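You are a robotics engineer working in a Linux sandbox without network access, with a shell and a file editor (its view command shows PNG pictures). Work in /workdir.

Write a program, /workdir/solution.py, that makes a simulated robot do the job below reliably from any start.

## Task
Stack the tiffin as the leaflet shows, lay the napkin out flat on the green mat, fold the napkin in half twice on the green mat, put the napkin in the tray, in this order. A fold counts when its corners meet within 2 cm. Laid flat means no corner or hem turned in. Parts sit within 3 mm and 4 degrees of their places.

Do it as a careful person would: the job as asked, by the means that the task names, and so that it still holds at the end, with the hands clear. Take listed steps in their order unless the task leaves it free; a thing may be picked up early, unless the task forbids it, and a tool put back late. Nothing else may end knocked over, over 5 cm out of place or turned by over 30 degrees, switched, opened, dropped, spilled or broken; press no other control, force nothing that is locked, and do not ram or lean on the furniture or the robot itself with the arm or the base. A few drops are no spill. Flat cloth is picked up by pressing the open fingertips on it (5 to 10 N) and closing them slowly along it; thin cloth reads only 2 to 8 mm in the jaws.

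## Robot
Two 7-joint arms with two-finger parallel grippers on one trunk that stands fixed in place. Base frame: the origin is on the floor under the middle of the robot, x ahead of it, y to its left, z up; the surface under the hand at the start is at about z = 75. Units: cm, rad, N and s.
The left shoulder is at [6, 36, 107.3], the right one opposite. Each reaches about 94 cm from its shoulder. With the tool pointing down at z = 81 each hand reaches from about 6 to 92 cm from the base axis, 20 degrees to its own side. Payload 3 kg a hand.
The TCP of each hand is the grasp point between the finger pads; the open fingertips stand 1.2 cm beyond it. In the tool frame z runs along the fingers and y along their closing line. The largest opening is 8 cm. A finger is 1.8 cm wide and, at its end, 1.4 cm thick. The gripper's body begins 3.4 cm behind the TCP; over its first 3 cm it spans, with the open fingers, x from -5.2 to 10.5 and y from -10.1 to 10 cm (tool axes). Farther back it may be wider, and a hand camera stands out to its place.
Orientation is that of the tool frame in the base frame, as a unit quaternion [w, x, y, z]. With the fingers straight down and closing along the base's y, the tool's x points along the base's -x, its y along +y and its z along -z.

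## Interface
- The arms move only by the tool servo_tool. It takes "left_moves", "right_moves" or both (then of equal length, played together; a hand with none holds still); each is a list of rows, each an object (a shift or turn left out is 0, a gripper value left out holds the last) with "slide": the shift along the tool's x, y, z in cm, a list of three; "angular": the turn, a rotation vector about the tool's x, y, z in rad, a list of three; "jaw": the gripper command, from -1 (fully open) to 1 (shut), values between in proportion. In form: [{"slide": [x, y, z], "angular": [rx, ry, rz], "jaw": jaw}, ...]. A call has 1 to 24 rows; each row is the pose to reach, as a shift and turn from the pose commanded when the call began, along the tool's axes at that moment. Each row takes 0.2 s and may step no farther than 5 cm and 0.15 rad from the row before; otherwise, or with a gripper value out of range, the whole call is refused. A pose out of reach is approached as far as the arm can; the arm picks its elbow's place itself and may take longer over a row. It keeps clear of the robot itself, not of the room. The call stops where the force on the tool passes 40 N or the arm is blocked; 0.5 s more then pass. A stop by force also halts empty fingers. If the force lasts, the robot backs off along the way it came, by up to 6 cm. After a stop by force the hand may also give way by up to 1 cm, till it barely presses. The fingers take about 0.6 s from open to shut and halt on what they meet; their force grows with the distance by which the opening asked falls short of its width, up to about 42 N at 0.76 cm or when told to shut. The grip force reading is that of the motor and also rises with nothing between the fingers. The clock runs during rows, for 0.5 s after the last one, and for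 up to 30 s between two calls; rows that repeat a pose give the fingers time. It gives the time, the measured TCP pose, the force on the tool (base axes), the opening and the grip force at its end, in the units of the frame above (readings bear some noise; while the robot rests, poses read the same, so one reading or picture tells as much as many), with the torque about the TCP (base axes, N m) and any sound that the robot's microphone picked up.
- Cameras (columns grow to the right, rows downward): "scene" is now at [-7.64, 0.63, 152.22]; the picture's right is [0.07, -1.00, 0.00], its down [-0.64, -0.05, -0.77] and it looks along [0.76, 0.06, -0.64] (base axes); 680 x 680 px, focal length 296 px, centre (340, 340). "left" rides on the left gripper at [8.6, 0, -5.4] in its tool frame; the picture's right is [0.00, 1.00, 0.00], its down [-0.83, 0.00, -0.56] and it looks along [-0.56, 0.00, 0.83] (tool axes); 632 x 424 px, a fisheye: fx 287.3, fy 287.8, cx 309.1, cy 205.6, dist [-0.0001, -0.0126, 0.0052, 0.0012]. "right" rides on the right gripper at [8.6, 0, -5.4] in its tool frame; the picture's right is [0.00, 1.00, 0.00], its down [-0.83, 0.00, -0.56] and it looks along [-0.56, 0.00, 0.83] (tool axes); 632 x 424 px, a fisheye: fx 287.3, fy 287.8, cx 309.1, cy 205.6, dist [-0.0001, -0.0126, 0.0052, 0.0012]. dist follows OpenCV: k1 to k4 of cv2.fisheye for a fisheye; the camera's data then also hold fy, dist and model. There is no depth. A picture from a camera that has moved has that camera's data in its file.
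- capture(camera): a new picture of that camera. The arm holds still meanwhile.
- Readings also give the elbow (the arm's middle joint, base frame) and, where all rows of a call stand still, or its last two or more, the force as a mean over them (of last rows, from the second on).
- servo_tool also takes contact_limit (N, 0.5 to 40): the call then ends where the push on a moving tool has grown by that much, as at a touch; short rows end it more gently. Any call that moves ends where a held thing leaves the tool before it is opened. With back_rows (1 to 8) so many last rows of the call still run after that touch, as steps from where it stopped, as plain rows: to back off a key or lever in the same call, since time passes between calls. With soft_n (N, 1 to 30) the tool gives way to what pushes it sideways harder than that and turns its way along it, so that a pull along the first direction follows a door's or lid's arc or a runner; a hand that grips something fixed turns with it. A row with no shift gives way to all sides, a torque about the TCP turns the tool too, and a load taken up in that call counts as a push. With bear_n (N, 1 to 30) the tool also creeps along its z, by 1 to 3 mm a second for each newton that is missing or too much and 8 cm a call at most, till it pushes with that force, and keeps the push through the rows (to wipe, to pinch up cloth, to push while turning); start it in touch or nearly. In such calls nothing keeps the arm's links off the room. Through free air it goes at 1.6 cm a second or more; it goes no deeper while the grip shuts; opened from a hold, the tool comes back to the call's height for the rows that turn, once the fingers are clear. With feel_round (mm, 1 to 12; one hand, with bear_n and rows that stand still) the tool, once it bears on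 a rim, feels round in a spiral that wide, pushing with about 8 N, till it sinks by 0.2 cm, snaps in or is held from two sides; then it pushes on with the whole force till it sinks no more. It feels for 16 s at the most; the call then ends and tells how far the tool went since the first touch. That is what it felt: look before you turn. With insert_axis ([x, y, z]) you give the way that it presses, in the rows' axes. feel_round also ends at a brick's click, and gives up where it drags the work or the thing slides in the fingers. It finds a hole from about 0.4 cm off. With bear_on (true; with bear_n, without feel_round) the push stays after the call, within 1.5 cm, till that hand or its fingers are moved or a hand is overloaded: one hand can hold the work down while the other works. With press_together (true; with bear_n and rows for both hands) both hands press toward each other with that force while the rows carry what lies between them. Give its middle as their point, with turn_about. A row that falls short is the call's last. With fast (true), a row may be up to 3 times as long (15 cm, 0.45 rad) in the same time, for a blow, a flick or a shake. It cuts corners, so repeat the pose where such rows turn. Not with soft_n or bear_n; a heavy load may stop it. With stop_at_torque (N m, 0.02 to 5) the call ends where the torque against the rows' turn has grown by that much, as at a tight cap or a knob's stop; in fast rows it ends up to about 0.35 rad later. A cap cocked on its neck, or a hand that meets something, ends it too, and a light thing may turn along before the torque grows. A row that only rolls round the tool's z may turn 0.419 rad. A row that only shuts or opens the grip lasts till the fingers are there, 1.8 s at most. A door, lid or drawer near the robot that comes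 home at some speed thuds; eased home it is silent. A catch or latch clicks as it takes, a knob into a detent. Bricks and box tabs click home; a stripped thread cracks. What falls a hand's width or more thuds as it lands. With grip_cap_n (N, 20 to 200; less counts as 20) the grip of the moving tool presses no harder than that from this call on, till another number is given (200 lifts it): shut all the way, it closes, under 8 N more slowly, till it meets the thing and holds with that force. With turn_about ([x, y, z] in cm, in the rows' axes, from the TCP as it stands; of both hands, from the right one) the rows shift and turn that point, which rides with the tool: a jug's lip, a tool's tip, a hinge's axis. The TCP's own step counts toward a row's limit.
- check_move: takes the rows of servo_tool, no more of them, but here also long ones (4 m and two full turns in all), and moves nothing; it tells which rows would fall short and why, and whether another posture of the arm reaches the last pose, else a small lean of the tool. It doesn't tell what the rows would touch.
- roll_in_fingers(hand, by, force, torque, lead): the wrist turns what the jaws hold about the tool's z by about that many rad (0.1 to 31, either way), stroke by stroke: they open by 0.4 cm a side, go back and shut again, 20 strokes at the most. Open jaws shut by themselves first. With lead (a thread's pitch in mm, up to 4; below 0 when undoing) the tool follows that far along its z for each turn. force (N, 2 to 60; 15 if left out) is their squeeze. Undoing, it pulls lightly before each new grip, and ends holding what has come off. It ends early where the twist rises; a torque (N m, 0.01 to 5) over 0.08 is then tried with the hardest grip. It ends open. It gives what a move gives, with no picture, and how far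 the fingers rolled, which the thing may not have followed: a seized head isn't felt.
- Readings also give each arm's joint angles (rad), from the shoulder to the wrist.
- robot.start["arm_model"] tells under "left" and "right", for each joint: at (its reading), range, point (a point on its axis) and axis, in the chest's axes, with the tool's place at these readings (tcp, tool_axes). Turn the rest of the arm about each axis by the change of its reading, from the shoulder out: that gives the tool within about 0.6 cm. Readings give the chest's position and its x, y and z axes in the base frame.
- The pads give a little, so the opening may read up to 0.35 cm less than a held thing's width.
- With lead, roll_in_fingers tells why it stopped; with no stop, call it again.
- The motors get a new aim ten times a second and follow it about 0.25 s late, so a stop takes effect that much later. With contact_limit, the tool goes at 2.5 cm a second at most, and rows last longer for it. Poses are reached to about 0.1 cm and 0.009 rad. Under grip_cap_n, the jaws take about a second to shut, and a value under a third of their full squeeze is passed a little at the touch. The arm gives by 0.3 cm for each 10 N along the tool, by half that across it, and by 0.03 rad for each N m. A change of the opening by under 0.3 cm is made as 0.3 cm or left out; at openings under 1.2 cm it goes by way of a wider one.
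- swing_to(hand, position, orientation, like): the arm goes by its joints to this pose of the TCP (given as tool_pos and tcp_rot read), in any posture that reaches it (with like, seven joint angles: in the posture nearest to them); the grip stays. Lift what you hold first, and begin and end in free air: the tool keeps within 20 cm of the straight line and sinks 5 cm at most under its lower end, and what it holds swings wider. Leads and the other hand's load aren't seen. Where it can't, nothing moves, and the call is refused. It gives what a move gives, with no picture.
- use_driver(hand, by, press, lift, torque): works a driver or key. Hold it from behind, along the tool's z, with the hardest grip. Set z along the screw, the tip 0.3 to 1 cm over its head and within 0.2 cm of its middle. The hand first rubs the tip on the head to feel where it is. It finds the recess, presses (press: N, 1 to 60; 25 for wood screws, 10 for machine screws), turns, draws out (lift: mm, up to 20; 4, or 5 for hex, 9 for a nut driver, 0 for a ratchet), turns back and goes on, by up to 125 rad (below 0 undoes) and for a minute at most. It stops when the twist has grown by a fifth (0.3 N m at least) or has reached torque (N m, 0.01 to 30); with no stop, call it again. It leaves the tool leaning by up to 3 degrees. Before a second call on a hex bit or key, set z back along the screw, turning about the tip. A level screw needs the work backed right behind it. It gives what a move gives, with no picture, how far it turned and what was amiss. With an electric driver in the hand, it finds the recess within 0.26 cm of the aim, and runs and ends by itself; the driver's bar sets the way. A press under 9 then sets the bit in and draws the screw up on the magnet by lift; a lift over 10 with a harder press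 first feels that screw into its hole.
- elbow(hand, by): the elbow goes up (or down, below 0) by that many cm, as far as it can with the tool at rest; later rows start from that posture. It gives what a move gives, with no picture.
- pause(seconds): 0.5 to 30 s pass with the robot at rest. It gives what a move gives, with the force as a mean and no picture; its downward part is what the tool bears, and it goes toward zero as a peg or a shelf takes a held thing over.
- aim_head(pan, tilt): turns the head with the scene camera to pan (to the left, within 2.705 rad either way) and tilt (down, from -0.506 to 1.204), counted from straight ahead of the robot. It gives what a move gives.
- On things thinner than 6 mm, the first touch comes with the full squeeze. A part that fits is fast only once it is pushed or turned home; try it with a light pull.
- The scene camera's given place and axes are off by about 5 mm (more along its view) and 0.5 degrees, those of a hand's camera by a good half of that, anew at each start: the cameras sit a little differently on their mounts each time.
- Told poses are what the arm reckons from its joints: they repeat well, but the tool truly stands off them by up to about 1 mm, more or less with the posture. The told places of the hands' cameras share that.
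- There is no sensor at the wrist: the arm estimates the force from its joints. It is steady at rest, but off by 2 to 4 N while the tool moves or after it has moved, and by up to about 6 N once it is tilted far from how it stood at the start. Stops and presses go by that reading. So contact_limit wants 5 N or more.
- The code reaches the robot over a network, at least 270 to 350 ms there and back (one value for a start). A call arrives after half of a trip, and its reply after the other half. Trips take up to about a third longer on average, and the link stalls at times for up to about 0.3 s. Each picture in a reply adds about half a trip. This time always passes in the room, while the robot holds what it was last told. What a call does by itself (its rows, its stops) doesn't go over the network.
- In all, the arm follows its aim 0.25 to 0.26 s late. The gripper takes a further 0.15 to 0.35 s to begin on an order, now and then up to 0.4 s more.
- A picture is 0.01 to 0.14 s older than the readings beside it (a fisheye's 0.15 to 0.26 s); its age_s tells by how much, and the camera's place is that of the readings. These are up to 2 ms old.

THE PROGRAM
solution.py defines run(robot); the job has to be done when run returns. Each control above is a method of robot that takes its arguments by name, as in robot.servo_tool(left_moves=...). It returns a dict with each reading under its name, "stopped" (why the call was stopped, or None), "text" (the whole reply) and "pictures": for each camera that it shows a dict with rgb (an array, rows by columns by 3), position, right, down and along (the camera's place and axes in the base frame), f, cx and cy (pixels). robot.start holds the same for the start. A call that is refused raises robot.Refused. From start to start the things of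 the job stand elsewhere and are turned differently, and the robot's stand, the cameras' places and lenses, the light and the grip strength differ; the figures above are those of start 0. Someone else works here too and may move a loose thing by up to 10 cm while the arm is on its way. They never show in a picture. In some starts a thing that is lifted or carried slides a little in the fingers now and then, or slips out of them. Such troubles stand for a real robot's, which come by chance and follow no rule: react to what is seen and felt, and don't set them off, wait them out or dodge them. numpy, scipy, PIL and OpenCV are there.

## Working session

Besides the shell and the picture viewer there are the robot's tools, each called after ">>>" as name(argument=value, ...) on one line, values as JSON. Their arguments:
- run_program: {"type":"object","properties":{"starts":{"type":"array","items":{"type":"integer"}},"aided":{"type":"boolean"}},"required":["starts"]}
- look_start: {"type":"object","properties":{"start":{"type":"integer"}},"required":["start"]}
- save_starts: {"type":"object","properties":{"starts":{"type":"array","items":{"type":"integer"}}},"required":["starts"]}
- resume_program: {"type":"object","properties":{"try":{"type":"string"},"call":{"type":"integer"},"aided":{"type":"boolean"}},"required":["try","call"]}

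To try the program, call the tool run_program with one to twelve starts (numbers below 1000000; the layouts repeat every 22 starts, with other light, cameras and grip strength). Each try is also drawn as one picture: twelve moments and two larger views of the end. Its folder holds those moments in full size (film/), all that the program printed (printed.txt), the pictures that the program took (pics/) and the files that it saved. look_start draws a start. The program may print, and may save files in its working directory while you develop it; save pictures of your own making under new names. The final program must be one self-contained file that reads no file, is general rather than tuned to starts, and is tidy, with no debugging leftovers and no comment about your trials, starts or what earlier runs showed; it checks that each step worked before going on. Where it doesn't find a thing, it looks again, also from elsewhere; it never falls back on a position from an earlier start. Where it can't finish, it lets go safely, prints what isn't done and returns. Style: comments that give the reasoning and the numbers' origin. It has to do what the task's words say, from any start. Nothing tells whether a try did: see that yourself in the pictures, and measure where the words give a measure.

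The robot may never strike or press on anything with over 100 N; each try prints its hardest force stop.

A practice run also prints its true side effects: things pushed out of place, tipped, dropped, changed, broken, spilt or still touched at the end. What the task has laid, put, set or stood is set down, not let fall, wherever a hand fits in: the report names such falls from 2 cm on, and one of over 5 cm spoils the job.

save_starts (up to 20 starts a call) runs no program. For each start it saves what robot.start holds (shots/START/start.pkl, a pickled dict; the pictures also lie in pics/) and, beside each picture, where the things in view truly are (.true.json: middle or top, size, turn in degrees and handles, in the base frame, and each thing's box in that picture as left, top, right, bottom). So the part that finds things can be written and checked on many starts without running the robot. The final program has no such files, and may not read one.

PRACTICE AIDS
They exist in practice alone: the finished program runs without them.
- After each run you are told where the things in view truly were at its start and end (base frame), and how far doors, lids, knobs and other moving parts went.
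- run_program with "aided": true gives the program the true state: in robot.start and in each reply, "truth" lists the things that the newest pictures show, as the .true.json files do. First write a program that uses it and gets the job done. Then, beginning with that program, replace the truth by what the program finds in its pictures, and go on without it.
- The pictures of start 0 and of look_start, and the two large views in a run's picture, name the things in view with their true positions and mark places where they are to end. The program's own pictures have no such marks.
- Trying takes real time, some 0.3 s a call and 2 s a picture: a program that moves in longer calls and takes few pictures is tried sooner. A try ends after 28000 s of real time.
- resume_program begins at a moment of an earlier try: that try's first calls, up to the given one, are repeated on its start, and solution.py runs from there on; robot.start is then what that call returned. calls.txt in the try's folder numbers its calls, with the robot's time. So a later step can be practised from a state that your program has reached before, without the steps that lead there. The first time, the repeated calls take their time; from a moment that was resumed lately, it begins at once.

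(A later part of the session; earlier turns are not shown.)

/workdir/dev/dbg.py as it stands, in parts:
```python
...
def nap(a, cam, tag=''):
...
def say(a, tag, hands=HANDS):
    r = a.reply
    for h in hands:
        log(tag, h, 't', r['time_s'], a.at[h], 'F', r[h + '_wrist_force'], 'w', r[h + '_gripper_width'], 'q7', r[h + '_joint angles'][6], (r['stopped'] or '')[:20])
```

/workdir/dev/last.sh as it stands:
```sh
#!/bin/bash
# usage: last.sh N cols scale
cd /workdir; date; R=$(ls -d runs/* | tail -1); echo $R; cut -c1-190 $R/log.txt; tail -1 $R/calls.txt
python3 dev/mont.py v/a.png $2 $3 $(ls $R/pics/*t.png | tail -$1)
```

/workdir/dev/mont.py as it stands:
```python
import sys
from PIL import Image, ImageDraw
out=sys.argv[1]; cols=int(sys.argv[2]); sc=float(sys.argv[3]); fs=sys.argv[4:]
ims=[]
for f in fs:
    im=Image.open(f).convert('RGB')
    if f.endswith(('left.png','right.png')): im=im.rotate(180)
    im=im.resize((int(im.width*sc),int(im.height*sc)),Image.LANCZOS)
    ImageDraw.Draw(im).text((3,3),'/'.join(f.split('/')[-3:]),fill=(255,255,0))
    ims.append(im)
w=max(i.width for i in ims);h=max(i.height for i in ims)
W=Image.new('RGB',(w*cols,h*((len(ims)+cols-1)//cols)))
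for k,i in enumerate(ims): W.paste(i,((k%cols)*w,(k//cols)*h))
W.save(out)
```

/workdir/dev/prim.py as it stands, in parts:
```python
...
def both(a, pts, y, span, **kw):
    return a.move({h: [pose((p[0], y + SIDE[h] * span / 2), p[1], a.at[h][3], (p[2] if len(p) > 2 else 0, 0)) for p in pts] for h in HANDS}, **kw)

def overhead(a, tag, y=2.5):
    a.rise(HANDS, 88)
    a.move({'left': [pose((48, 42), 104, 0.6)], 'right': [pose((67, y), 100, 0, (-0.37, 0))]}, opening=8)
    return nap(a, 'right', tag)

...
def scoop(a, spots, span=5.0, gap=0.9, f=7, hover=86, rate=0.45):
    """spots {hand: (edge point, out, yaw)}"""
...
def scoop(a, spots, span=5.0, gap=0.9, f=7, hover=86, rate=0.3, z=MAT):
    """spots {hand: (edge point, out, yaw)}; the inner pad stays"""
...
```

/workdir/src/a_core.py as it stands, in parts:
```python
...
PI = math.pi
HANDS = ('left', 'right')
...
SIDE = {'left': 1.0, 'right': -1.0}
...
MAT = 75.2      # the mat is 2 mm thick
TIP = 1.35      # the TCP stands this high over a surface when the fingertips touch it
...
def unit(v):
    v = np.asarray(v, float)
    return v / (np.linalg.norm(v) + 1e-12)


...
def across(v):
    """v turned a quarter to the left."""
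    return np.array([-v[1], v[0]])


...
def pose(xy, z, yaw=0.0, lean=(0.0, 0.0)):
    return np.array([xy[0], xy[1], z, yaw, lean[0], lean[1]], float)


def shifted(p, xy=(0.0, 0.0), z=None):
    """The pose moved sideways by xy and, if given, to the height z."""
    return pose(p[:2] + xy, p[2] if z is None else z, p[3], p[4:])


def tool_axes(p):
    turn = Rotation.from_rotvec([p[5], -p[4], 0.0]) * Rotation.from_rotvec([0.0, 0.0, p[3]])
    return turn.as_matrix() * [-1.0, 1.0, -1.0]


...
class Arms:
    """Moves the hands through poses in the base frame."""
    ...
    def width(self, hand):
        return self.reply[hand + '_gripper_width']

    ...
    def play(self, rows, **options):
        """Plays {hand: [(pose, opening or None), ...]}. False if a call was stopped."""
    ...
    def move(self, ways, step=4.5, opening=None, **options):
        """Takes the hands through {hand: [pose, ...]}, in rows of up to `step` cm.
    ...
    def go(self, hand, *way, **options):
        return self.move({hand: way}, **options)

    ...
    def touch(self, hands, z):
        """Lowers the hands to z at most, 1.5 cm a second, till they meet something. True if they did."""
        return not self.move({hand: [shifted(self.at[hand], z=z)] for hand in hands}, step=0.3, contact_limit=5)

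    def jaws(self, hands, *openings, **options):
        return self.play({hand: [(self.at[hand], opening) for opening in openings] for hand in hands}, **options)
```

View /workdir/v/a.png

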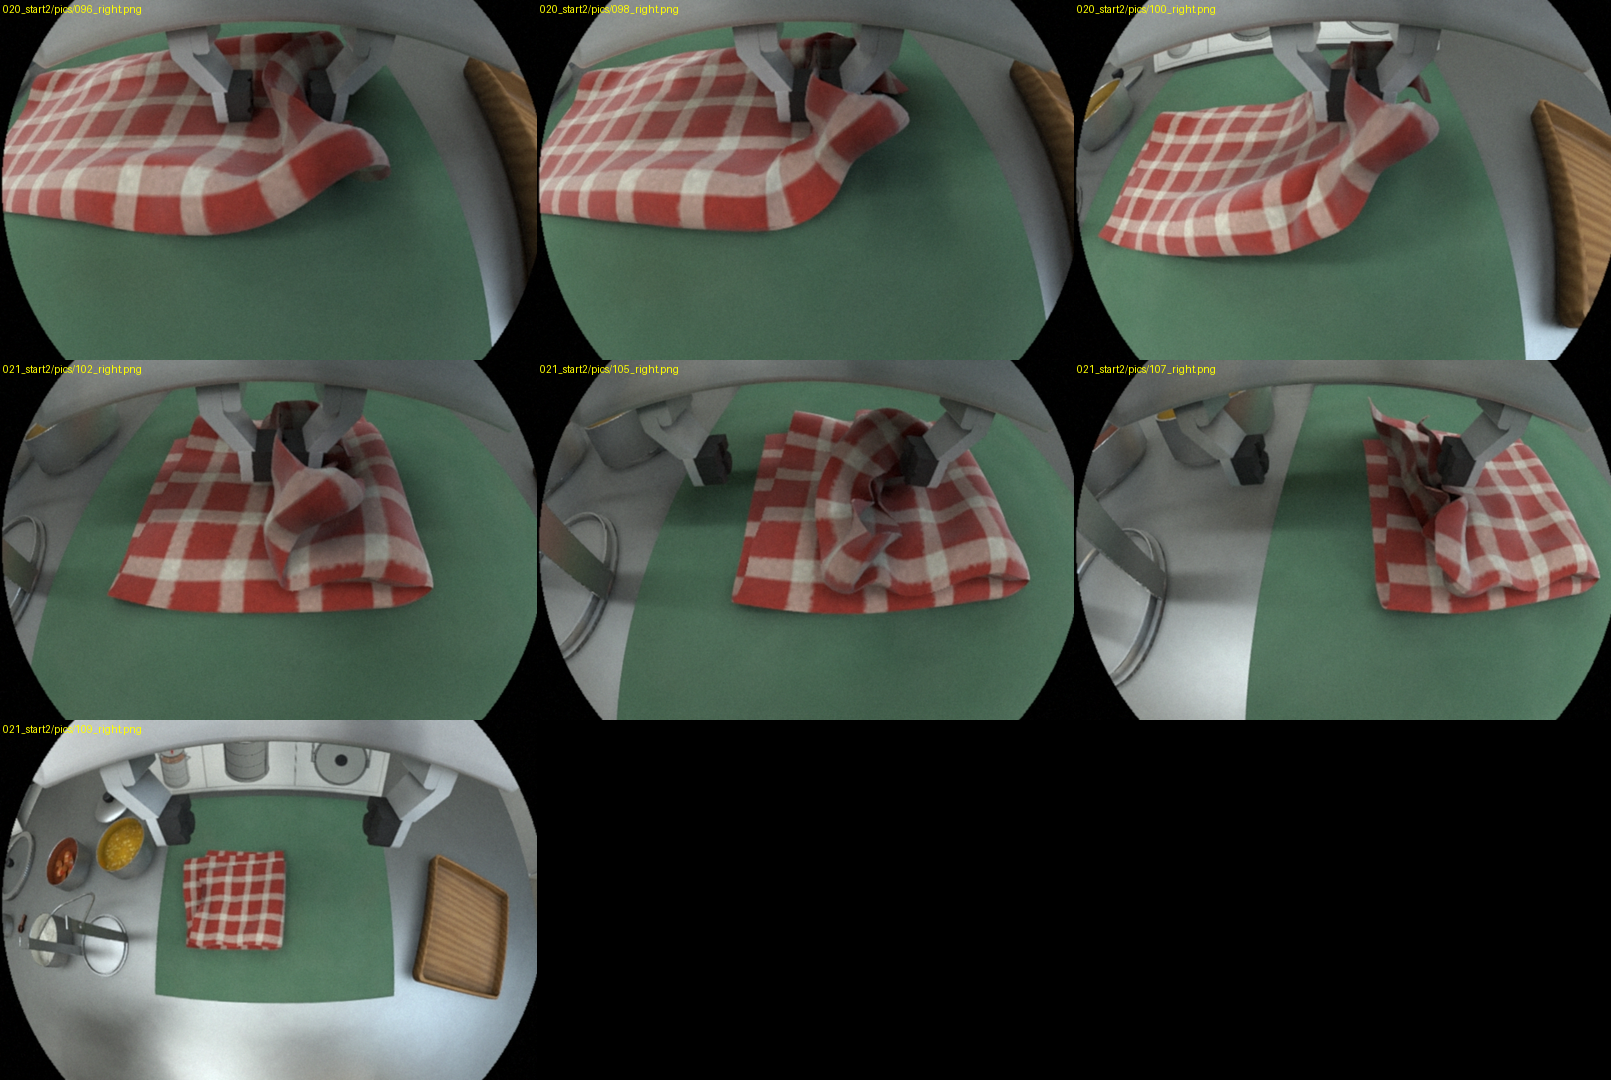

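```bash
cd /workdir; cat >> dev/prim.py <<'EOF'

def by_tip(xy, z, fwd, w, pitch, yaw):
    """pose that puts the trailing pad's lower edge at xy, z"""
    fwd = np.asarray(fwd, float)
    return pose(np.asarray(xy) + fwd * (w / 2 * math.cos(pitch) - 1.2 * math.sin(pitch)), z + w / 2 * math.sin(pitch) + 1.2 * math.cos(pitch), yaw, fwd * pitch)

def sweep(a, ends, fwd, z, run, pitch=0.3, w=6.0):
    """ends {hand: xy of the trailing pad now}"""
    fwd = np.asarray(fwd, float)
    a.play({h: [(by_tip(xy, z, fwd, v, pitch, a.at[h][3]), v) for v in (1.5, 3, 4.5, w, w, w)] for h, xy in ends.items()})
    nap(a, list(ends)[-1], 'opened')
    a.move({h: [by_tip(xy + fwd * run, z, fwd, w, pitch, a.at[h][3]), by_tip(xy + fwd * (run + 0.5), z + 3, fwd, w, pitch, a.at[h][3])] for h, xy in ends.items()}, step=1.0)
    nap(a, list(ends)[-1], 'swept')

def turn(a, ends, fwd, z, top, pitch=0.3):
    fwd = np.asarray(fwd, float)
    ways = {}
    for h, xy in ends.items():
        p0 = a.at[h]; Y = p0[3]
        ways[h] = [by_tip(p0[:2] + (xy - p0[:2]) * t, zz, fwd, 0, pitch * k, Y) for t, zz, k in ((0.03, MAT + 2, 0), (0.25, MAT + top, 0.2), (0.65, MAT + top, 0.8), (0.92, z + 1.5, 1), (1, z, 1))]
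    a.move(ways, step=1.5)
EOF
cat > dev/x1.py <<'EOF'

def run(robot):
    a = Arms(robot)
    Y = PI / 2; X = np.array([1.0, 0])
    s = 24.3; y = 1.0
    both(a, [(46, 100.5)], y, s, step=3)
    ends = {h: np.array([73.5, y + SIDE[h] * s / 2]) for h in HANDS}
    a.move({h: [by_tip(e - X * d, z, X, 0, p, Y) for d, z, p in ((26, 97.5, 0), (12, 85, 0.2), (3, 78, 0.3), (0, 76.5, 0.3))] for h, e in ends.items()}, step=2); say(a, 'laid')
    nap(a, 'right', 'laid')
    sweep(a, ends, X, 76.5, 5.0)
    c = overhead(a, 'flat')
    a.move({'left': [pose((56, 20), 100, Y)], 'right': [pose((56, -11), 100, Y)]})
    u = unit((c[1] - c[2])[:2]); o = across(u)
    E = {'left': c[1, :2] - u * 1.5, 'right': c[2, :2] + u * 1.5}
    F = {'left': c[0, :2] - u * 1.5, 'right': c[3, :2] + u * 1.5}
    scoop(a, {h: (E[h], o, Y) for h in HANDS}, span=4.5, hover=94)
    nap(a, 'right', 'scooped')
    ends = {h: F[h] + o * 5.7 for h in HANDS}
    turn(a, ends, -o, 76.8, 7.5)
    nap(a, 'right', 'turned')
    sweep(a, ends, -o, 76.8, 5.0)
    c = overhead(a, 'half')
EOF
cat src/a_core.py dev/dbg.py dev/prim.py dev/x1.py > solution.py
```

```text
(no output)
```

>>> resume_program(try="025_start2", call=85, aided=true)

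```text
start 2: the program ran to its end; ended at 252 s after 24 calls; force stops 0; side effects: none; picture: runs/029_start2/film.png
truly, at the start (base frame, cm): rice tin middle [56.4, 43.0, 77.3], turned -68.0 degrees; dal tin middle [72.5, 27.0, 77.3], turned -90.0 degrees; stew tin middle [70.7, 41.3, 77.3], turned -95.0 degrees; tiffin lid middle [84.5, 35.0, 76.7], turned -77.0 degrees; napkin middle [84.3, -33.9, 76.7], its own corners [[83.0, -24.0, 75.3], [88.5, -30.8, 75.1], [91.6, -40.3, 75.1], [76.8, -33.1, 75.1]], 26% lying open; green mat top [66.5, 2.5, 75.2], turned 90.0 degrees; tray top [59.4, -30.8, 75.5], turned -108.0 degrees; tray middle [59.4, -30.8, 76.4], turned -108.0 degrees; tiffin carrier middle [58.7, 27.0, 82.0], turned -90.0 degrees
truly, at the end (base frame, cm): rice tin middle [56.4, 43.0, 77.3], turned -68.0 degrees; dal tin middle [72.5, 27.0, 77.3], turned -90.0 degrees; stew tin middle [70.7, 41.3, 77.3], turned -95.0 degrees; tiffin lid middle [84.5, 35.0, 76.7], turned -77.0 degrees; napkin middle [73.3, 0.5, 75.6], its own corners [[79.6, 13.7, 76.5], [77.5, 13.3, 77.7], [78.7, -12.2, 76.4], [80.8, -12.4, 75.9]], 52% lying open; green mat top [66.5, 2.5, 75.2], turned 90.0 degrees; tray top [59.4, -30.8, 75.5], turned -108.0 degrees; tiffin leaflet middle [94.4, 4.7, 88.3], turned -88.0 degrees; tiffin carrier middle [58.7, 27.0, 82.0], turned -90.0 degrees; spice scoop middle [59.0, 58.0, 75.5], turned -20.0 degrees; salt cup middle [58.0, 66.5, 77.0], turned -90.0 degrees; tray middle [59.4, -30.8, 76.4], turned -108.0 degrees; turmeric cup middle [58.0, 75.5, 77.0], turned -90.0 degrees
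```

```bash
cd /workdir; dev/last.sh 9 3 0.85; tail -4 $(ls -d runs/* | tail -1)/calls.txt | tr '\n' ';'
```

```text
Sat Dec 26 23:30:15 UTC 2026
runs/029_start2
laid left t 206.6 [73.23 13.13 77.69  1.57  0.3   0.  ] F [-1.2, -2.1, -1.0] w 0.22 q7 1.76 
laid right t 206.6 [ 73.23 -11.27  77.71   1.57   0.3    0.  ] F [-0.5, 0.1, 0.7] w 0.22 q7 -0.88 
   NAP laid [[73.5, 14.0, 76.6], [52.7, 14.3, 75.3], [52.0, -12.8, 75.5], [73.3, -12.2, 77.3]] open 0.8 top 79.2 sides [20.8 27.1 21.4 26.2]
   NAP opened [[73.4, 13.5, 77.2], [53.7, 13.8, 75.3], [53.9, -13.4, 75.5], [75.7, -12.8, 76.0]] open 0.83 top 78.3 sides [19.8 27.2 21.8 26.4]
   NAP swept [[80.0, 13.1, 76.6], [53.7, 13.8, 75.3], [53.9, -13.4, 75.5], [80.9, -12.3, 75.9]] open 0.97 top 76.6 sides [26.3 27.2 27.  25.4]
   NAP flat [[80.0, 13.1, 76.6], [53.7, 13.8, 75.3], [53.9, -13.4, 75.5], [80.9, -12.3, 75.9]] open 0.97 top 76.6 sides [26.3 27.2 27.  25.4]
scoop left t 233.8 [58.04 12.26 76.55  1.57 -0.   -0.  ] F [-4.3, -0.7, 6.5] w 0.95 q7 1.81 
scoop right t 233.8 [ 58.3  -11.8   76.53   1.57   0.01  -0.  ] F [-2.4, 4.4, 5.8] w 0.22 q7 -0.99 
   NAP scooped [[79.5, 13.8, 76.6], [58.0, 13.4, 75.3], [58.3, -13.0, 75.8], [80.8, -12.4, 75.9]] open 0.85 top 77.7 sides [21.5 26.4 22.5 26.2]
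   NAP turned [[79.5, 13.8, 76.6], [74.0, 12.9, 76.5], [75.1, -12.3, 76.9], [80.8, -12.4, 75.9]] open 0.52 top 78.2 sides [ 5.6 25.2  5.8 26.2]
   NAP opened [[79.5, 13.8, 76.6], [76.5, 13.1, 78.0], [78.5, -12.2, 76.5], [80.8, -12.4, 75.9]] open 0.52 top 78.0 sides [ 3.4 25.4  2.4 26.2]
   NAP swept [[79.6, 13.7, 76.5], [77.5, 13.3, 77.7], [78.7, -12.2, 76.4], [80.8, -12.4, 75.9]] open 0.52 top 77.7 sides [ 2.5 25.6  2.2 26.1]
   NAP half [[79.6, 13.7, 76.5], [77.5, 13.3, 77.7], [78.7, -12.2, 76.4], [80.8, -12.4, 75.9]] open 0.52 top 77.7 sides [ 2.5 25.6  2.2 26.1]
109 251.7 s capture
106 245.0 s capture;107 246.8 s servo_tool;108 251.4 s servo_tool;109 251.7 s capture;
```

View /workdir/v/a.png

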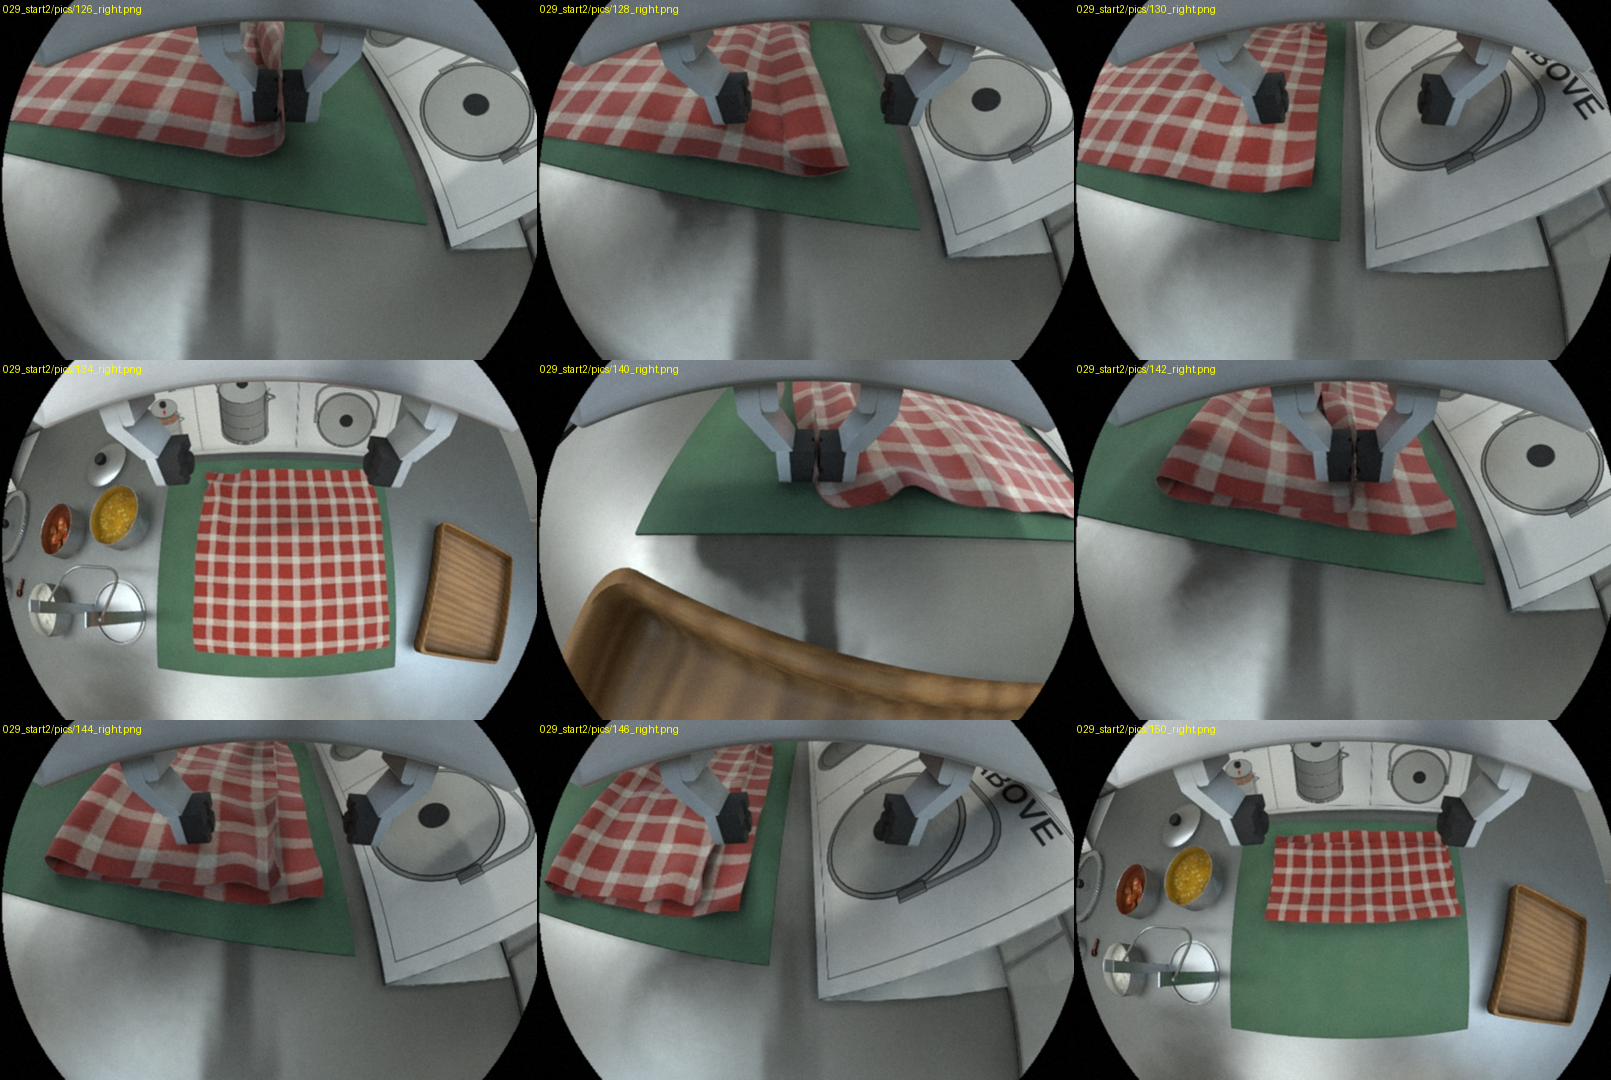

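```bash
cd /workdir; cat > dev/x1.py <<'EOF'

def run(robot):
    a = Arms(robot)
    h = 'right'
    for xy, hold, f in (((78.2, 12.5), 1, 8), ((78.4, 12.5), 22, 20), ((79.3, -11.5), 1, 8)):
        xy = np.array(xy); L = (0.2, 0.1)
        a.go(h, pose(xy - (3, 0), 82, 0, L), pose(xy - (3, 0), 77.9, 0, L), opening=0)
        a.go(h, pose(xy, 77.9, 0, L), step=1.5)
        a.touch([h], 75.8)
        a.jaws([h], *[None] * (hold + 1), bear_n=f); say(a, 'pressed', [h])
        nap(a, h, 'pressed')
        a.go(h, shifted(a.at[h], z=82), step=2)
        nap(a, h, 'lifted')
EOF
cat src/a_core.py dev/dbg.py dev/prim.py dev/x1.py > solution.py
```

```text
(no output)
```

>>> resume_program(try="029_start2", call=108, aided=true)

```text
start 2: the program ran to its end; ended at 280 s after 21 calls; force stops 0; side effects: none; picture: runs/030_start2/film.png
truly, at the start (base frame, cm): rice tin middle [56.4, 43.0, 77.3], turned -68.0 degrees; dal tin middle [72.5, 27.0, 77.3], turned -90.0 degrees; stew tin middle [70.7, 41.3, 77.3], turned -95.0 degrees; tiffin lid middle [84.5, 35.0, 76.7], turned -77.0 degrees; napkin middle [84.3, -33.9, 76.7], its own corners [[83.0, -24.0, 75.3], [88.5, -30.8, 75.1], [91.6, -40.3, 75.1], [76.8, -33.1, 75.1]], 26% lying open; green mat top [66.5, 2.5, 75.2], turned 90.0 degrees; tray top [59.4, -30.8, 75.5], turned -108.0 degrees; tray middle [59.4, -30.8, 76.4], turned -108.0 degrees; tiffin carrier middle [58.7, 27.0, 82.0], turned -90.0 degrees
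truly, at the end (base frame, cm): rice tin middle [56.4, 43.0, 77.3], turned -68.0 degrees; dal tin middle [72.5, 27.0, 77.3], turned -90.0 degrees; stew tin middle [70.7, 41.3, 77.3], turned -95.0 degrees; tiffin lid middle [84.5, 35.0, 76.7], turned -77.0 degrees; napkin middle [73.3, 0.5, 75.6], its own corners [[79.6, 13.7, 76.5], [77.5, 13.4, 77.6], [78.6, -12.3, 75.9], [80.9, -12.4, 75.7]], 52% lying open; green mat top [66.5, 2.5, 75.2], turned 90.0 degrees; tray top [59.4, -30.8, 75.5], turned -108.0 degrees; tiffin leaflet middle [94.4, 4.7, 88.3], turned -88.0 degrees; tray middle [59.4, -30.8, 76.4], turned -108.0 degrees; tiffin carrier middle [58.7, 27.0, 82.0], turned -90.0 degrees; spice scoop middle [59.0, 58.0, 75.5], turned -20.0 degrees; salt cup middle [58.0, 66.5, 77.0], turned -90.0 degrees; turmeric cup middle [58.0, 75.5, 77.0], turned -90.0 degrees
```

```bash
cd /workdir; dev/last.sh 6 3 0.85; tail -4 $(ls -d runs/* | tail -1)/calls.txt | tr '\n' ';'
```

```text
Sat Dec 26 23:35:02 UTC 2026
runs/030_start2
   !! 253.8 ['right hand out of reach, approached as far as the arm can: row 8 (row 8: the arm is stretched; short by 0.5 cm and 0.0 rad)']
   !! 254.8 ['right hand out of reach, approached as far as the arm can: row 1 (row 1: the arm is stretched; short by 1.0 cm and 0.0 rad)']
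   !! 258.5 ['right hand out of reach, approached as far as the arm can: row 2 (row 2: the arm is stretched; short by 0.0 cm and 0.0 rad)']
pressed right t 258.5 [74.85 12.19 76.82 -0.    0.2   0.1 ] F [0.1, 1.2, 5.7] w 0.0 q7 0.63 
   NAP pressed [[79.7, 13.7, 76.6], [77.6, 13.4, 77.5], [78.7, -12.2, 76.4], [80.8, -12.4, 75.9]] open 0.52 top 77.5 sides [ 2.3 25.6  2.2 26.1]
   NAP lifted [[79.6, 13.7, 76.5], [77.5, 13.4, 77.6], [78.7, -12.2, 76.4], [80.8, -12.4, 75.9]] open 0.52 top 77.6 sides [ 2.4 25.7  2.2 26.1]
   !! 262.6 ['right hand out of reach, approached as far as the arm can: row 3 (row 3: the arm is stretched; short by 1.3 cm and 0.0 rad)']
   !! 263.6 ['right hand out of reach, approached as far as the arm can: row 1 (row 1: the arm is stretched; short by 1.2 cm and 0.0 rad)']
   !! 265.9 ['right hand out of reach, approached as far as the arm can: row 7 (row 7: the arm is stretched; short by 0.4 cm and 0.0 rad)']
   !! 266.9 ['right hand out of reach, approached as far as the arm can: row 1 (row 1: the arm is stretched; short by 0.0 cm and 0.0 rad)']
pressed right t 266.9 [75.   12.21 77.55 -0.    0.2   0.1 ] F [-0.2, -1.3, 0.3] w 0.0 q7 0.62 
   NAP pressed [[79.6, 13.7, 76.5], [77.5, 13.4, 77.6], [78.7, -12.2, 76.4], [80.8, -12.4, 75.9]] open 0.52 top 77.6 sides [ 2.4 25.7  2.2 26.1]
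   NAP lifted [[79.6, 13.7, 76.5], [77.5, 13.4, 77.6], [78.7, -12.2, 76.4], [80.8, -12.4, 75.9]] open 0.52 top 77.6 sides [ 2.4 25.7  2.2 26.1]
pressed right t 277.2 [ 79.28 -11.47  76.79   0.     0.21   0.1 ] F [-2.8, -0.6, 6.6] w 0.0 q7 0.28 
   NAP pressed [[79.6, 13.7, 76.5], [77.5, 13.4, 77.6], [78.5, -12.3, 75.3], [81.0, -12.5, 75.3]] open 0.52 top 77.6 sides [ 2.4 25.8  2.5 26.3]
   NAP lifted [[79.6, 13.7, 76.5], [77.5, 13.4, 77.6], [78.6, -12.3, 75.9], [80.9, -12.4, 75.7]] open 0.52 top 77.6 sides [ 2.4 25.8  2.3 26.1]
129 279.8 s capture
126 277.2 s servo_tool;127 277.5 s capture;128 279.5 s servo_tool;129 279.8 s capture;
```

View /workdir/v/a.png

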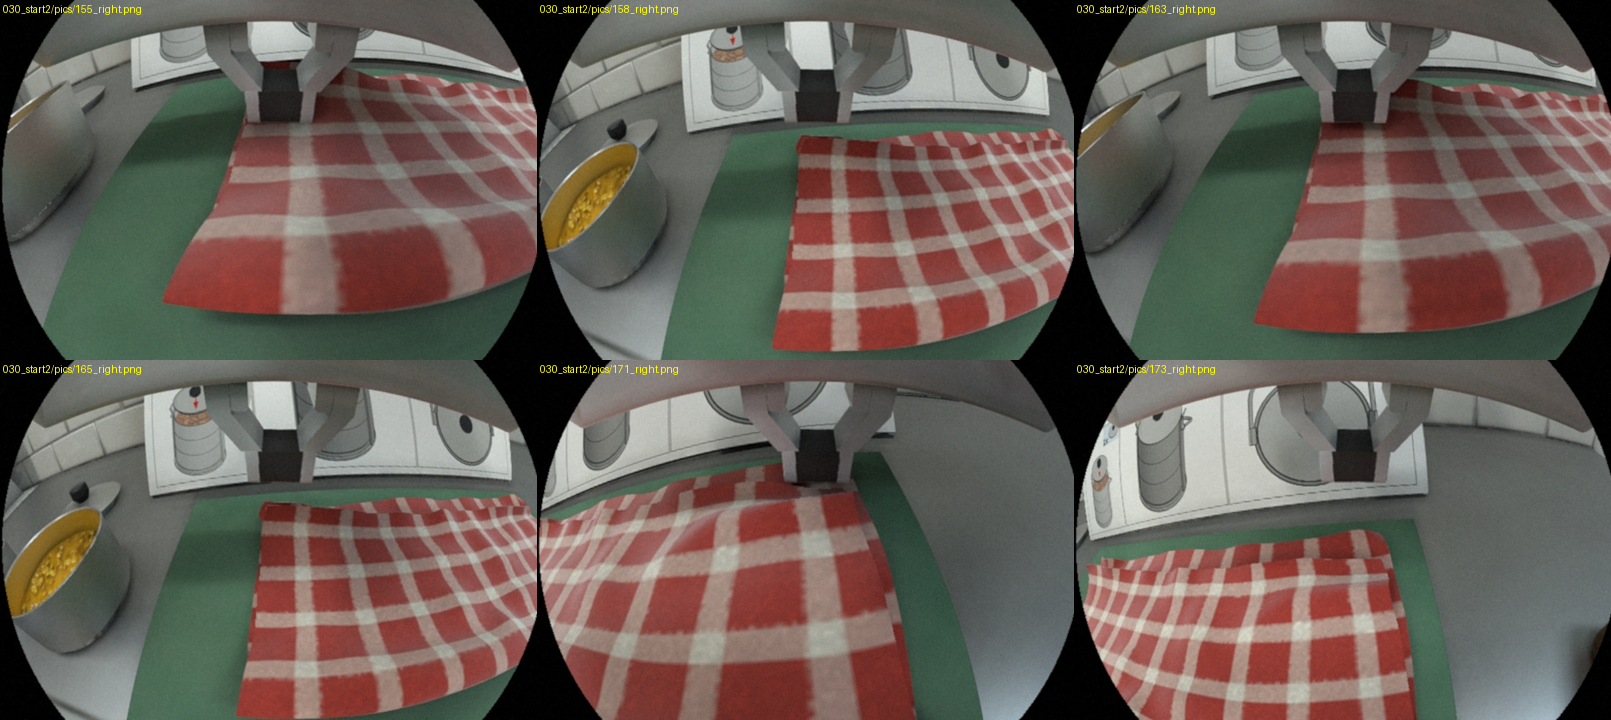

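```bash
cd /workdir; cat > dev/x1.py <<'EOF'

def run(robot):
    a = Arms(robot)
    h = 'left'
    a.move({'right': [pose((55, -25), 100)], 'left': [pose((70, 25), 100)]})
    a.go(h, pose((73, 12), 95))
    xy = np.array((78.0, 12.5)); L = (0.15, 0.0)
    a.go(h, pose(xy - (3, 0), 82, 0, L), pose(xy - (3, 0), 77.7, 0, L), opening=0)
    for hold, f in ((1, 8), (20, 8), (4, 25), (20, 25)):
        a.go(h, pose(xy - (2, 0), 77.7, 0, L), pose(xy, 77.7, 0, L), step=1.5)
        a.touch([h], 75.8)
        a.jaws([h], *[None] * (hold + 1), bear_n=f); say(a, 'pressed', [h])
        a.go(h, shifted(a.at[h], z=80), step=2)
        nap(a, h, 'lifted %d %d' % (hold, f))
        xy = np.array((78.6, 12.5))
EOF
cat src/a_core.py dev/dbg.py dev/prim.py dev/x1.py > solution.py
```

```text
(no output)
```

>>> resume_program(try="029_start2", call=108, aided=true)

```text
start 2: the program ran to its end; ended at 294 s after 23 calls; force stops 0; side effects: none; picture: runs/031_start2/film.png
truly, at the start (base frame, cm): rice tin middle [56.4, 43.0, 77.3], turned -68.0 degrees; dal tin middle [72.5, 27.0, 77.3], turned -90.0 degrees; stew tin middle [70.7, 41.3, 77.3], turned -95.0 degrees; tiffin lid middle [84.5, 35.0, 76.7], turned -77.0 degrees; napkin middle [84.3, -33.9, 76.7], its own corners [[83.0, -24.0, 75.3], [88.5, -30.8, 75.1], [91.6, -40.3, 75.1], [76.8, -33.1, 75.1]], 26% lying open; green mat top [66.5, 2.5, 75.2], turned 90.0 degrees; tray top [59.4, -30.8, 75.5], turned -108.0 degrees; tray middle [59.4, -30.8, 76.4], turned -108.0 degrees; tiffin carrier middle [58.7, 27.0, 82.0], turned -90.0 degrees
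truly, at the end (base frame, cm): rice tin middle [56.4, 43.0, 77.3], turned -68.0 degrees; dal tin middle [72.5, 27.0, 77.3], turned -90.0 degrees; stew tin middle [70.7, 41.3, 77.3], turned -95.0 degrees; tiffin lid middle [84.5, 35.0, 76.7], turned -77.0 degrees; napkin middle [73.3, 0.5, 75.6], its own corners [[80.3, 13.9, 75.8], [78.3, 13.6, 76.9], [78.7, -12.2, 76.4], [80.8, -12.4, 75.9]], 52% lying open; green mat top [66.5, 2.5, 75.2], turned 90.0 degrees; tray top [59.4, -30.8, 75.5], turned -108.0 degrees; tiffin leaflet middle [94.4, 4.7, 88.3], turned -88.0 degrees; tiffin carrier middle [58.7, 27.0, 82.0], turned -90.0 degrees; tray middle [59.4, -30.8, 76.4], turned -108.0 degrees
```

```bash
cd /workdir; dev/last.sh 4 2 0.85; tail -24 $(ls -d runs/* | tail -1)/calls.txt | tr '\n' ';'
```

```text
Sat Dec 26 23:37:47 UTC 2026
runs/031_start2
pressed left t 262.9 [78.06 12.46 76.73  0.    0.15 -0.  ] F [-2.9, 1.4, 8.1] w 0.0 q7 0.22 
   NAP lifted 1 8 [[79.9, 13.8, 76.3], [78.1, 13.5, 77.0], [78.7, -12.2, 76.4], [80.8, -12.4, 75.9]] open 0.52 top 77.0 sides [ 2.  25.7  2.2 26.2]
pressed left t 273.7 [78.77 12.47 76.72 -0.01  0.15 -0.  ] F [-2.5, 0.2, 7.5] w 0.0 q7 0.22 
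   NAP lifted 20 8 [[80.2, 13.9, 75.9], [78.1, 13.5, 76.9], [78.7, -12.2, 76.4], [80.8, -12.4, 75.9]] open 0.52 top 76.9 sides [ 2.4 25.7  2.2 26.3]
pressed left t 281.3 [78.99 12.37 76.73 -0.    0.15 -0.  ] F [-9.2, 2.8, 23.5] w 0.0 q7 0.22 
   NAP lifted 4 25 [[80.2, 13.9, 75.8], [78.2, 13.6, 77.0], [78.7, -12.2, 76.4], [80.8, -12.4, 75.9]] open 0.52 top 77.0 sides [ 2.4 25.8  2.2 26.3]
pressed left t 292.0 [79.06 12.37 76.74  0.    0.16 -0.01] F [-6.5, 3.4, 22.6] w 0.0 q7 0.23 
   NAP lifted 20 25 [[80.3, 13.9, 75.8], [78.3, 13.6, 76.9], [78.7, -12.2, 76.4], [80.8, -12.4, 75.9]] open 0.52 top 77.2 sides [ 2.3 25.8  2.2 26.3]
131 294.0 s capture
108 251.4 s servo_tool;109 254.3 s servo_tool;110 256.3 s servo_tool;111 258.3 s servo_tool;112 259.7 s servo_tool;113 261.7 s servo_tool;114 262.9 s servo_tool;115 264.5 s servo_tool;116 264.9 s capture;117 266.7 s servo_tool;118 268.7 s servo_tool;119 273.7 s servo_tool;120 275.3 s servo_tool;121 275.6 s capture;122 277.4 s servo_tool;123 279.4 s servo_tool;124 281.3 s servo_tool;125 282.9 s servo_tool;126 283.2 s capture;127 285.1 s servo_tool;128 287.0 s servo_tool;129 292.0 s servo_tool;130 293.6 s servo_tool;131 294.0 s capture;
```

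View /workdir/v/a.png

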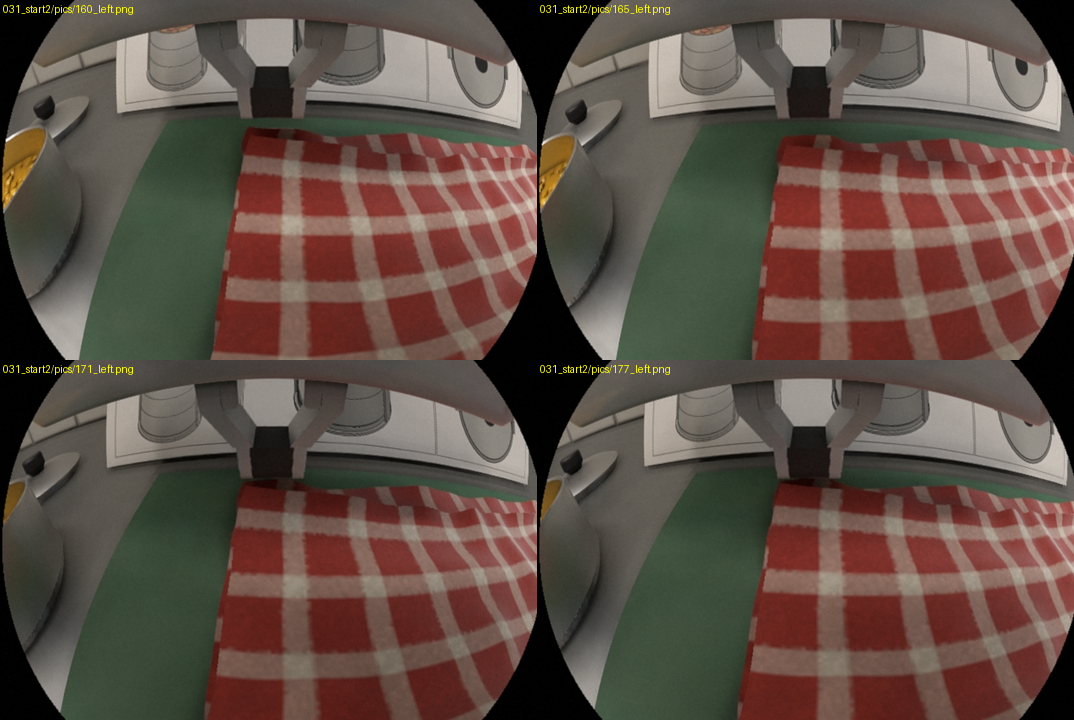

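```bash
cd /workdir; sed -n '86,97p' runs/029_start2/calls.txt | tr '\n' ';'; cat >> dev/prim.py <<'EOF'

def sweep(a, ends, fwd, z, run, pitch=0.35, w=4.5):
    """z: the top of the cloth"""
    fwd = np.asarray(fwd, float); hands = list(ends)
    a.play({h: [(by_tip(xy, z + 1.2 - 0.05 * k, fwd, v, pitch, a.at[h][3]), v) for k, v in enumerate((1.5, 2.5, 3.5, w, w, w))] for h, xy in ends.items()})
    nap(a, hands[-1], 'opened')
    a.move({h: [by_tip(xy + fwd * run, z + 0.9, fwd, w, pitch, a.at[h][3])] for h, xy in ends.items()}, step=0.8)
    nap(a, hands[-1], 'swept')
    a.touch(hands, a.at[hands[0]][2] - 1.3)
    a.jaws(hands, None, None, None, bear_n=6)
    a.move({h: [shifted(a.at[h], -fwd * 0.3, a.at[h][2] + 2), shifted(a.at[h], -fwd * 3, a.at[h][2] + 6)] for h in hands}, step=2)
    nap(a, hands[-1], 'patted')

def scoop(a, spots, span=6.2, gap=0.9, f=8, hover=86, rate=0.3, z=MAT):
    """spots {hand: (edge point, out, yaw)}; the inner pad stays"""
    hands = list(spots); w = span + gap
    at = lambda h, w, z: pose(np.asarray(spots[h][0]) + np.asarray(spots[h][1]) * (w / 2 - span), z, spots[h][2])
    a.move({h: [at(h, w, max(hover, a.at[h][2] - 6)), at(h, w, z + TIP + 1.2)] for h in hands}, opening=w)
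    a.touch(hands, z + TIP - 0.6)
    a.jaws(hands, None, None, None, bear_n=f)
    for k in range(4):
        ws = list(np.arange(max(a.width(h) for h in hands) - rate, 1.3, -rate))[:21] + [0] * 3
        ok = a.play({h: [(at(h, v, a.at[h][2]), v) for v in ws] for h in hands}, bear_n=f)
        say(a, 'scoop', hands)
        if ok:
            break
EOF
cat > dev/x1.py <<'EOF'

def run(robot):
    a = Arms(robot)
    Y = PI / 2
    c = nap(a, 'right', 'flat')
    a.move({'left': [pose((56, 20), 100, Y)], 'right': [pose((56, -11), 100, Y)]})
    u = unit((c[1] - c[2])[:2]); o = across(u)
    E = {'left': c[1, :2] - u * 3.5, 'right': c[2, :2] + u * 3.5}
    F = {'left': np.array([80.7, 13.8]) - u * 3.5, 'right': np.array([81.0, -13.2]) + u * 3.5}
    scoop(a, {h: (E[h], o, Y) for h in HANDS}, hover=94)
    nap(a, 'right', 'scooped')
    ends = {h: F[h] + o * 6.7 for h in HANDS}
    turn(a, ends, -o, 76.8, 6.5)
    nap(a, 'right', 'turned')
    sweep(a, ends, -o, 75.6, 4.7)
    c = overhead(a, 'half')
EOF
cat src/a_core.py dev/dbg.py dev/prim.py dev/x1.py > solution.py
```

```text
86 201.4 s servo_tool;87 206.6 s servo_tool;88 206.8 s capture;89 209.5 s servo_tool;90 209.8 s capture;91 212.8 s servo_tool;92 213.1 s capture;93 214.9 s servo_tool;94 219.6 s servo_tool;95 219.9 s capture;96 224.1 s servo_tool;97 226.7 s servo_tool;
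```

>>> resume_program(try="029_start2", call=94, aided=true)

```text
start 2: the program ran to its end; ended at 258 s after 20 calls; force stops 0; side effects: none; picture: runs/032_start2/film.png
truly, at the start (base frame, cm): rice tin middle [56.4, 43.0, 77.3], turned -68.0 degrees; dal tin middle [72.5, 27.0, 77.3], turned -90.0 degrees; stew tin middle [70.7, 41.3, 77.3], turned -95.0 degrees; tiffin lid middle [84.5, 35.0, 76.7], turned -77.0 degrees; napkin middle [84.3, -33.9, 76.7], its own corners [[83.0, -24.0, 75.3], [88.5, -30.8, 75.1], [91.6, -40.3, 75.1], [76.8, -33.1, 75.1]], 26% lying open; green mat top [66.5, 2.5, 75.2], turned 90.0 degrees; tray top [59.4, -30.8, 75.5], turned -108.0 degrees; tray middle [59.4, -30.8, 76.4], turned -108.0 degrees; tiffin carrier middle [58.7, 27.0, 82.0], turned -90.0 degrees
truly, at the end (base frame, cm): rice tin middle [56.4, 43.0, 77.3], turned -68.0 degrees; dal tin middle [72.5, 27.0, 77.3], turned -90.0 degrees; stew tin middle [70.7, 41.3, 77.3], turned -95.0 degrees; tiffin lid middle [84.5, 35.0, 76.7], turned -77.0 degrees; napkin middle [74.6, 0.3, 75.6], its own corners [[80.5, 13.5, 76.2], [81.3, 12.9, 77.3], [80.2, -12.8, 75.7], [80.7, -12.5, 75.3]], 47% lying open; green mat top [66.5, 2.5, 75.2], turned 90.0 degrees; tray top [59.4, -30.8, 75.5], turned -108.0 degrees; tiffin leaflet middle [93.7, 4.5, 88.3], turned -90.0 degrees; tiffin carrier middle [58.7, 27.0, 82.0], turned -90.0 degrees; spice scoop middle [59.0, 58.0, 75.5], turned -20.0 degrees; salt cup middle [58.0, 66.5, 77.0], turned -90.0 degrees; tray middle [59.4, -30.8, 76.4], turned -108.0 degrees; turmeric cup middle [58.0, 75.5, 77.0], turned -90.0 degrees
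```

```bash
cd /workdir; dev/last.sh 6 3 0.85; tail -4 $(ls -d runs/* | tail -1)/calls.txt | tr '\n' ';'
```

```text
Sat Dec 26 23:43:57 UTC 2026
runs/032_start2
   NAP flat [[80.0, 13.1, 76.6], [53.7, 13.8, 75.3], [53.9, -13.4, 75.5], [80.9, -12.3, 75.9]] open 0.97 top 76.6 sides [26.3 27.2 27.  25.4]
scoop left t 235.4 [59.84 10.33 76.56  1.56 -0.01  0.  ] F [-6.7, -1.0, 8.2] w 0.22 q7 1.83 
scoop right t 235.4 [59.95 -9.75 76.54  1.58 -0.01 -0.  ] F [-5.9, 0.1, 8.3] w 0.29 q7 -0.99 
   NAP scooped [[79.9, 13.3, 76.5], [59.7, 13.2, 75.6], [58.1, -11.4, 75.9], [80.5, -12.6, 75.9]] open 0.78 top 78.1 sides [20.2 24.7 22.4 25.9]
   NAP turned [[79.9, 13.3, 76.5], [74.0, 13.2, 76.5], [72.8, -12.5, 76.4], [80.5, -12.6, 75.9]] open 0.46 top 78.9 sides [ 5.9 25.7  7.7 25.9]
   NAP opened [[79.9, 13.3, 76.5], [74.3, 13.1, 75.5], [73.9, -13.1, 76.3], [80.5, -12.6, 76.0]] open 0.44 top 78.0 sides [ 5.7 26.2  6.6 25.9]
   NAP swept [[80.3, 13.3, 76.3], [76.8, 13.2, 76.3], [79.2, -12.2, 76.9], [80.5, -12.6, 76.0]] open 0.45 top 78.0 sides [ 3.5 25.5  1.6 25.9]
   NAP patted [[80.5, 13.5, 76.2], [81.3, 12.9, 77.3], [80.2, -12.8, 75.7], [80.7, -12.5, 75.3]] open 0.47 top 77.3 sides [ 1.5 25.8  0.7 26. ]
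   NAP half [[80.5, 13.5, 76.2], [81.3, 12.9, 77.3], [80.2, -12.8, 75.7], [80.7, -12.5, 75.3]] open 0.47 top 77.3 sides [ 1.5 25.8  0.7 26. ]
114 257.6 s capture
111 250.9 s capture;112 252.6 s servo_tool;113 257.2 s servo_tool;114 257.6 s capture;
```

View /workdir/v/a.png

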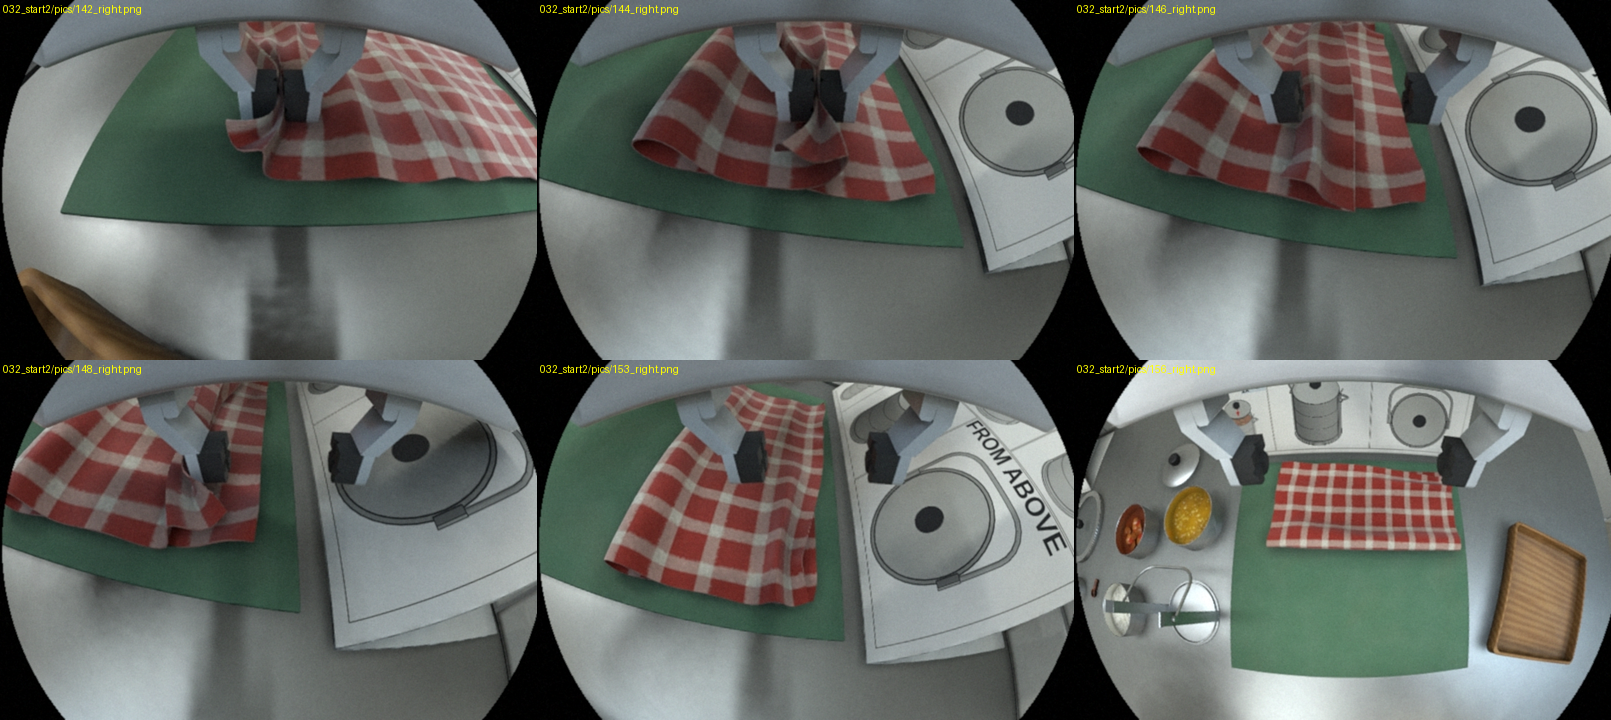

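```bash
cd /workdir; cat >> dev/prim.py <<'EOF'

SL = np.zeros(2)
def by_tip(xy, z, fwd, w, pitch, yaw):
    fwd = np.asarray(fwd, float)
    p = pose(xy, z + 0.9 * np.linalg.norm(SL), yaw, fwd * pitch + SL)
    R = tool_axes(p); yv = R[:, 1] * np.sign(R[:2, 1] @ fwd)
    p[:3] += yv * w / 2 - R[:, 2] * 1.2
    return p
EOF
cat > dev/x1.py <<'EOF'

def run(robot):
    a = Arms(robot)
    h = 'right'
    o = np.array([0, -1.0])
    scoop(a, {h: ((75.0, -13.0), o, 0.0)}, span=6.3)
    nap(a, h, 'scooped')
    SL[:] = 0.2, 0
    ends = {h: np.array([75.0, 13.4 - 6.9])}
    turn(a, ends, -o, 77.3, 6.5)
    nap(a, h, 'turned')
    sweep(a, ends, -o, 76.0, 5.2, w=5)
    c = overhead(a, 'quarter')
EOF
cat src/a_core.py dev/dbg.py dev/prim.py dev/x1.py > solution.py
```

```text
(no output)
```

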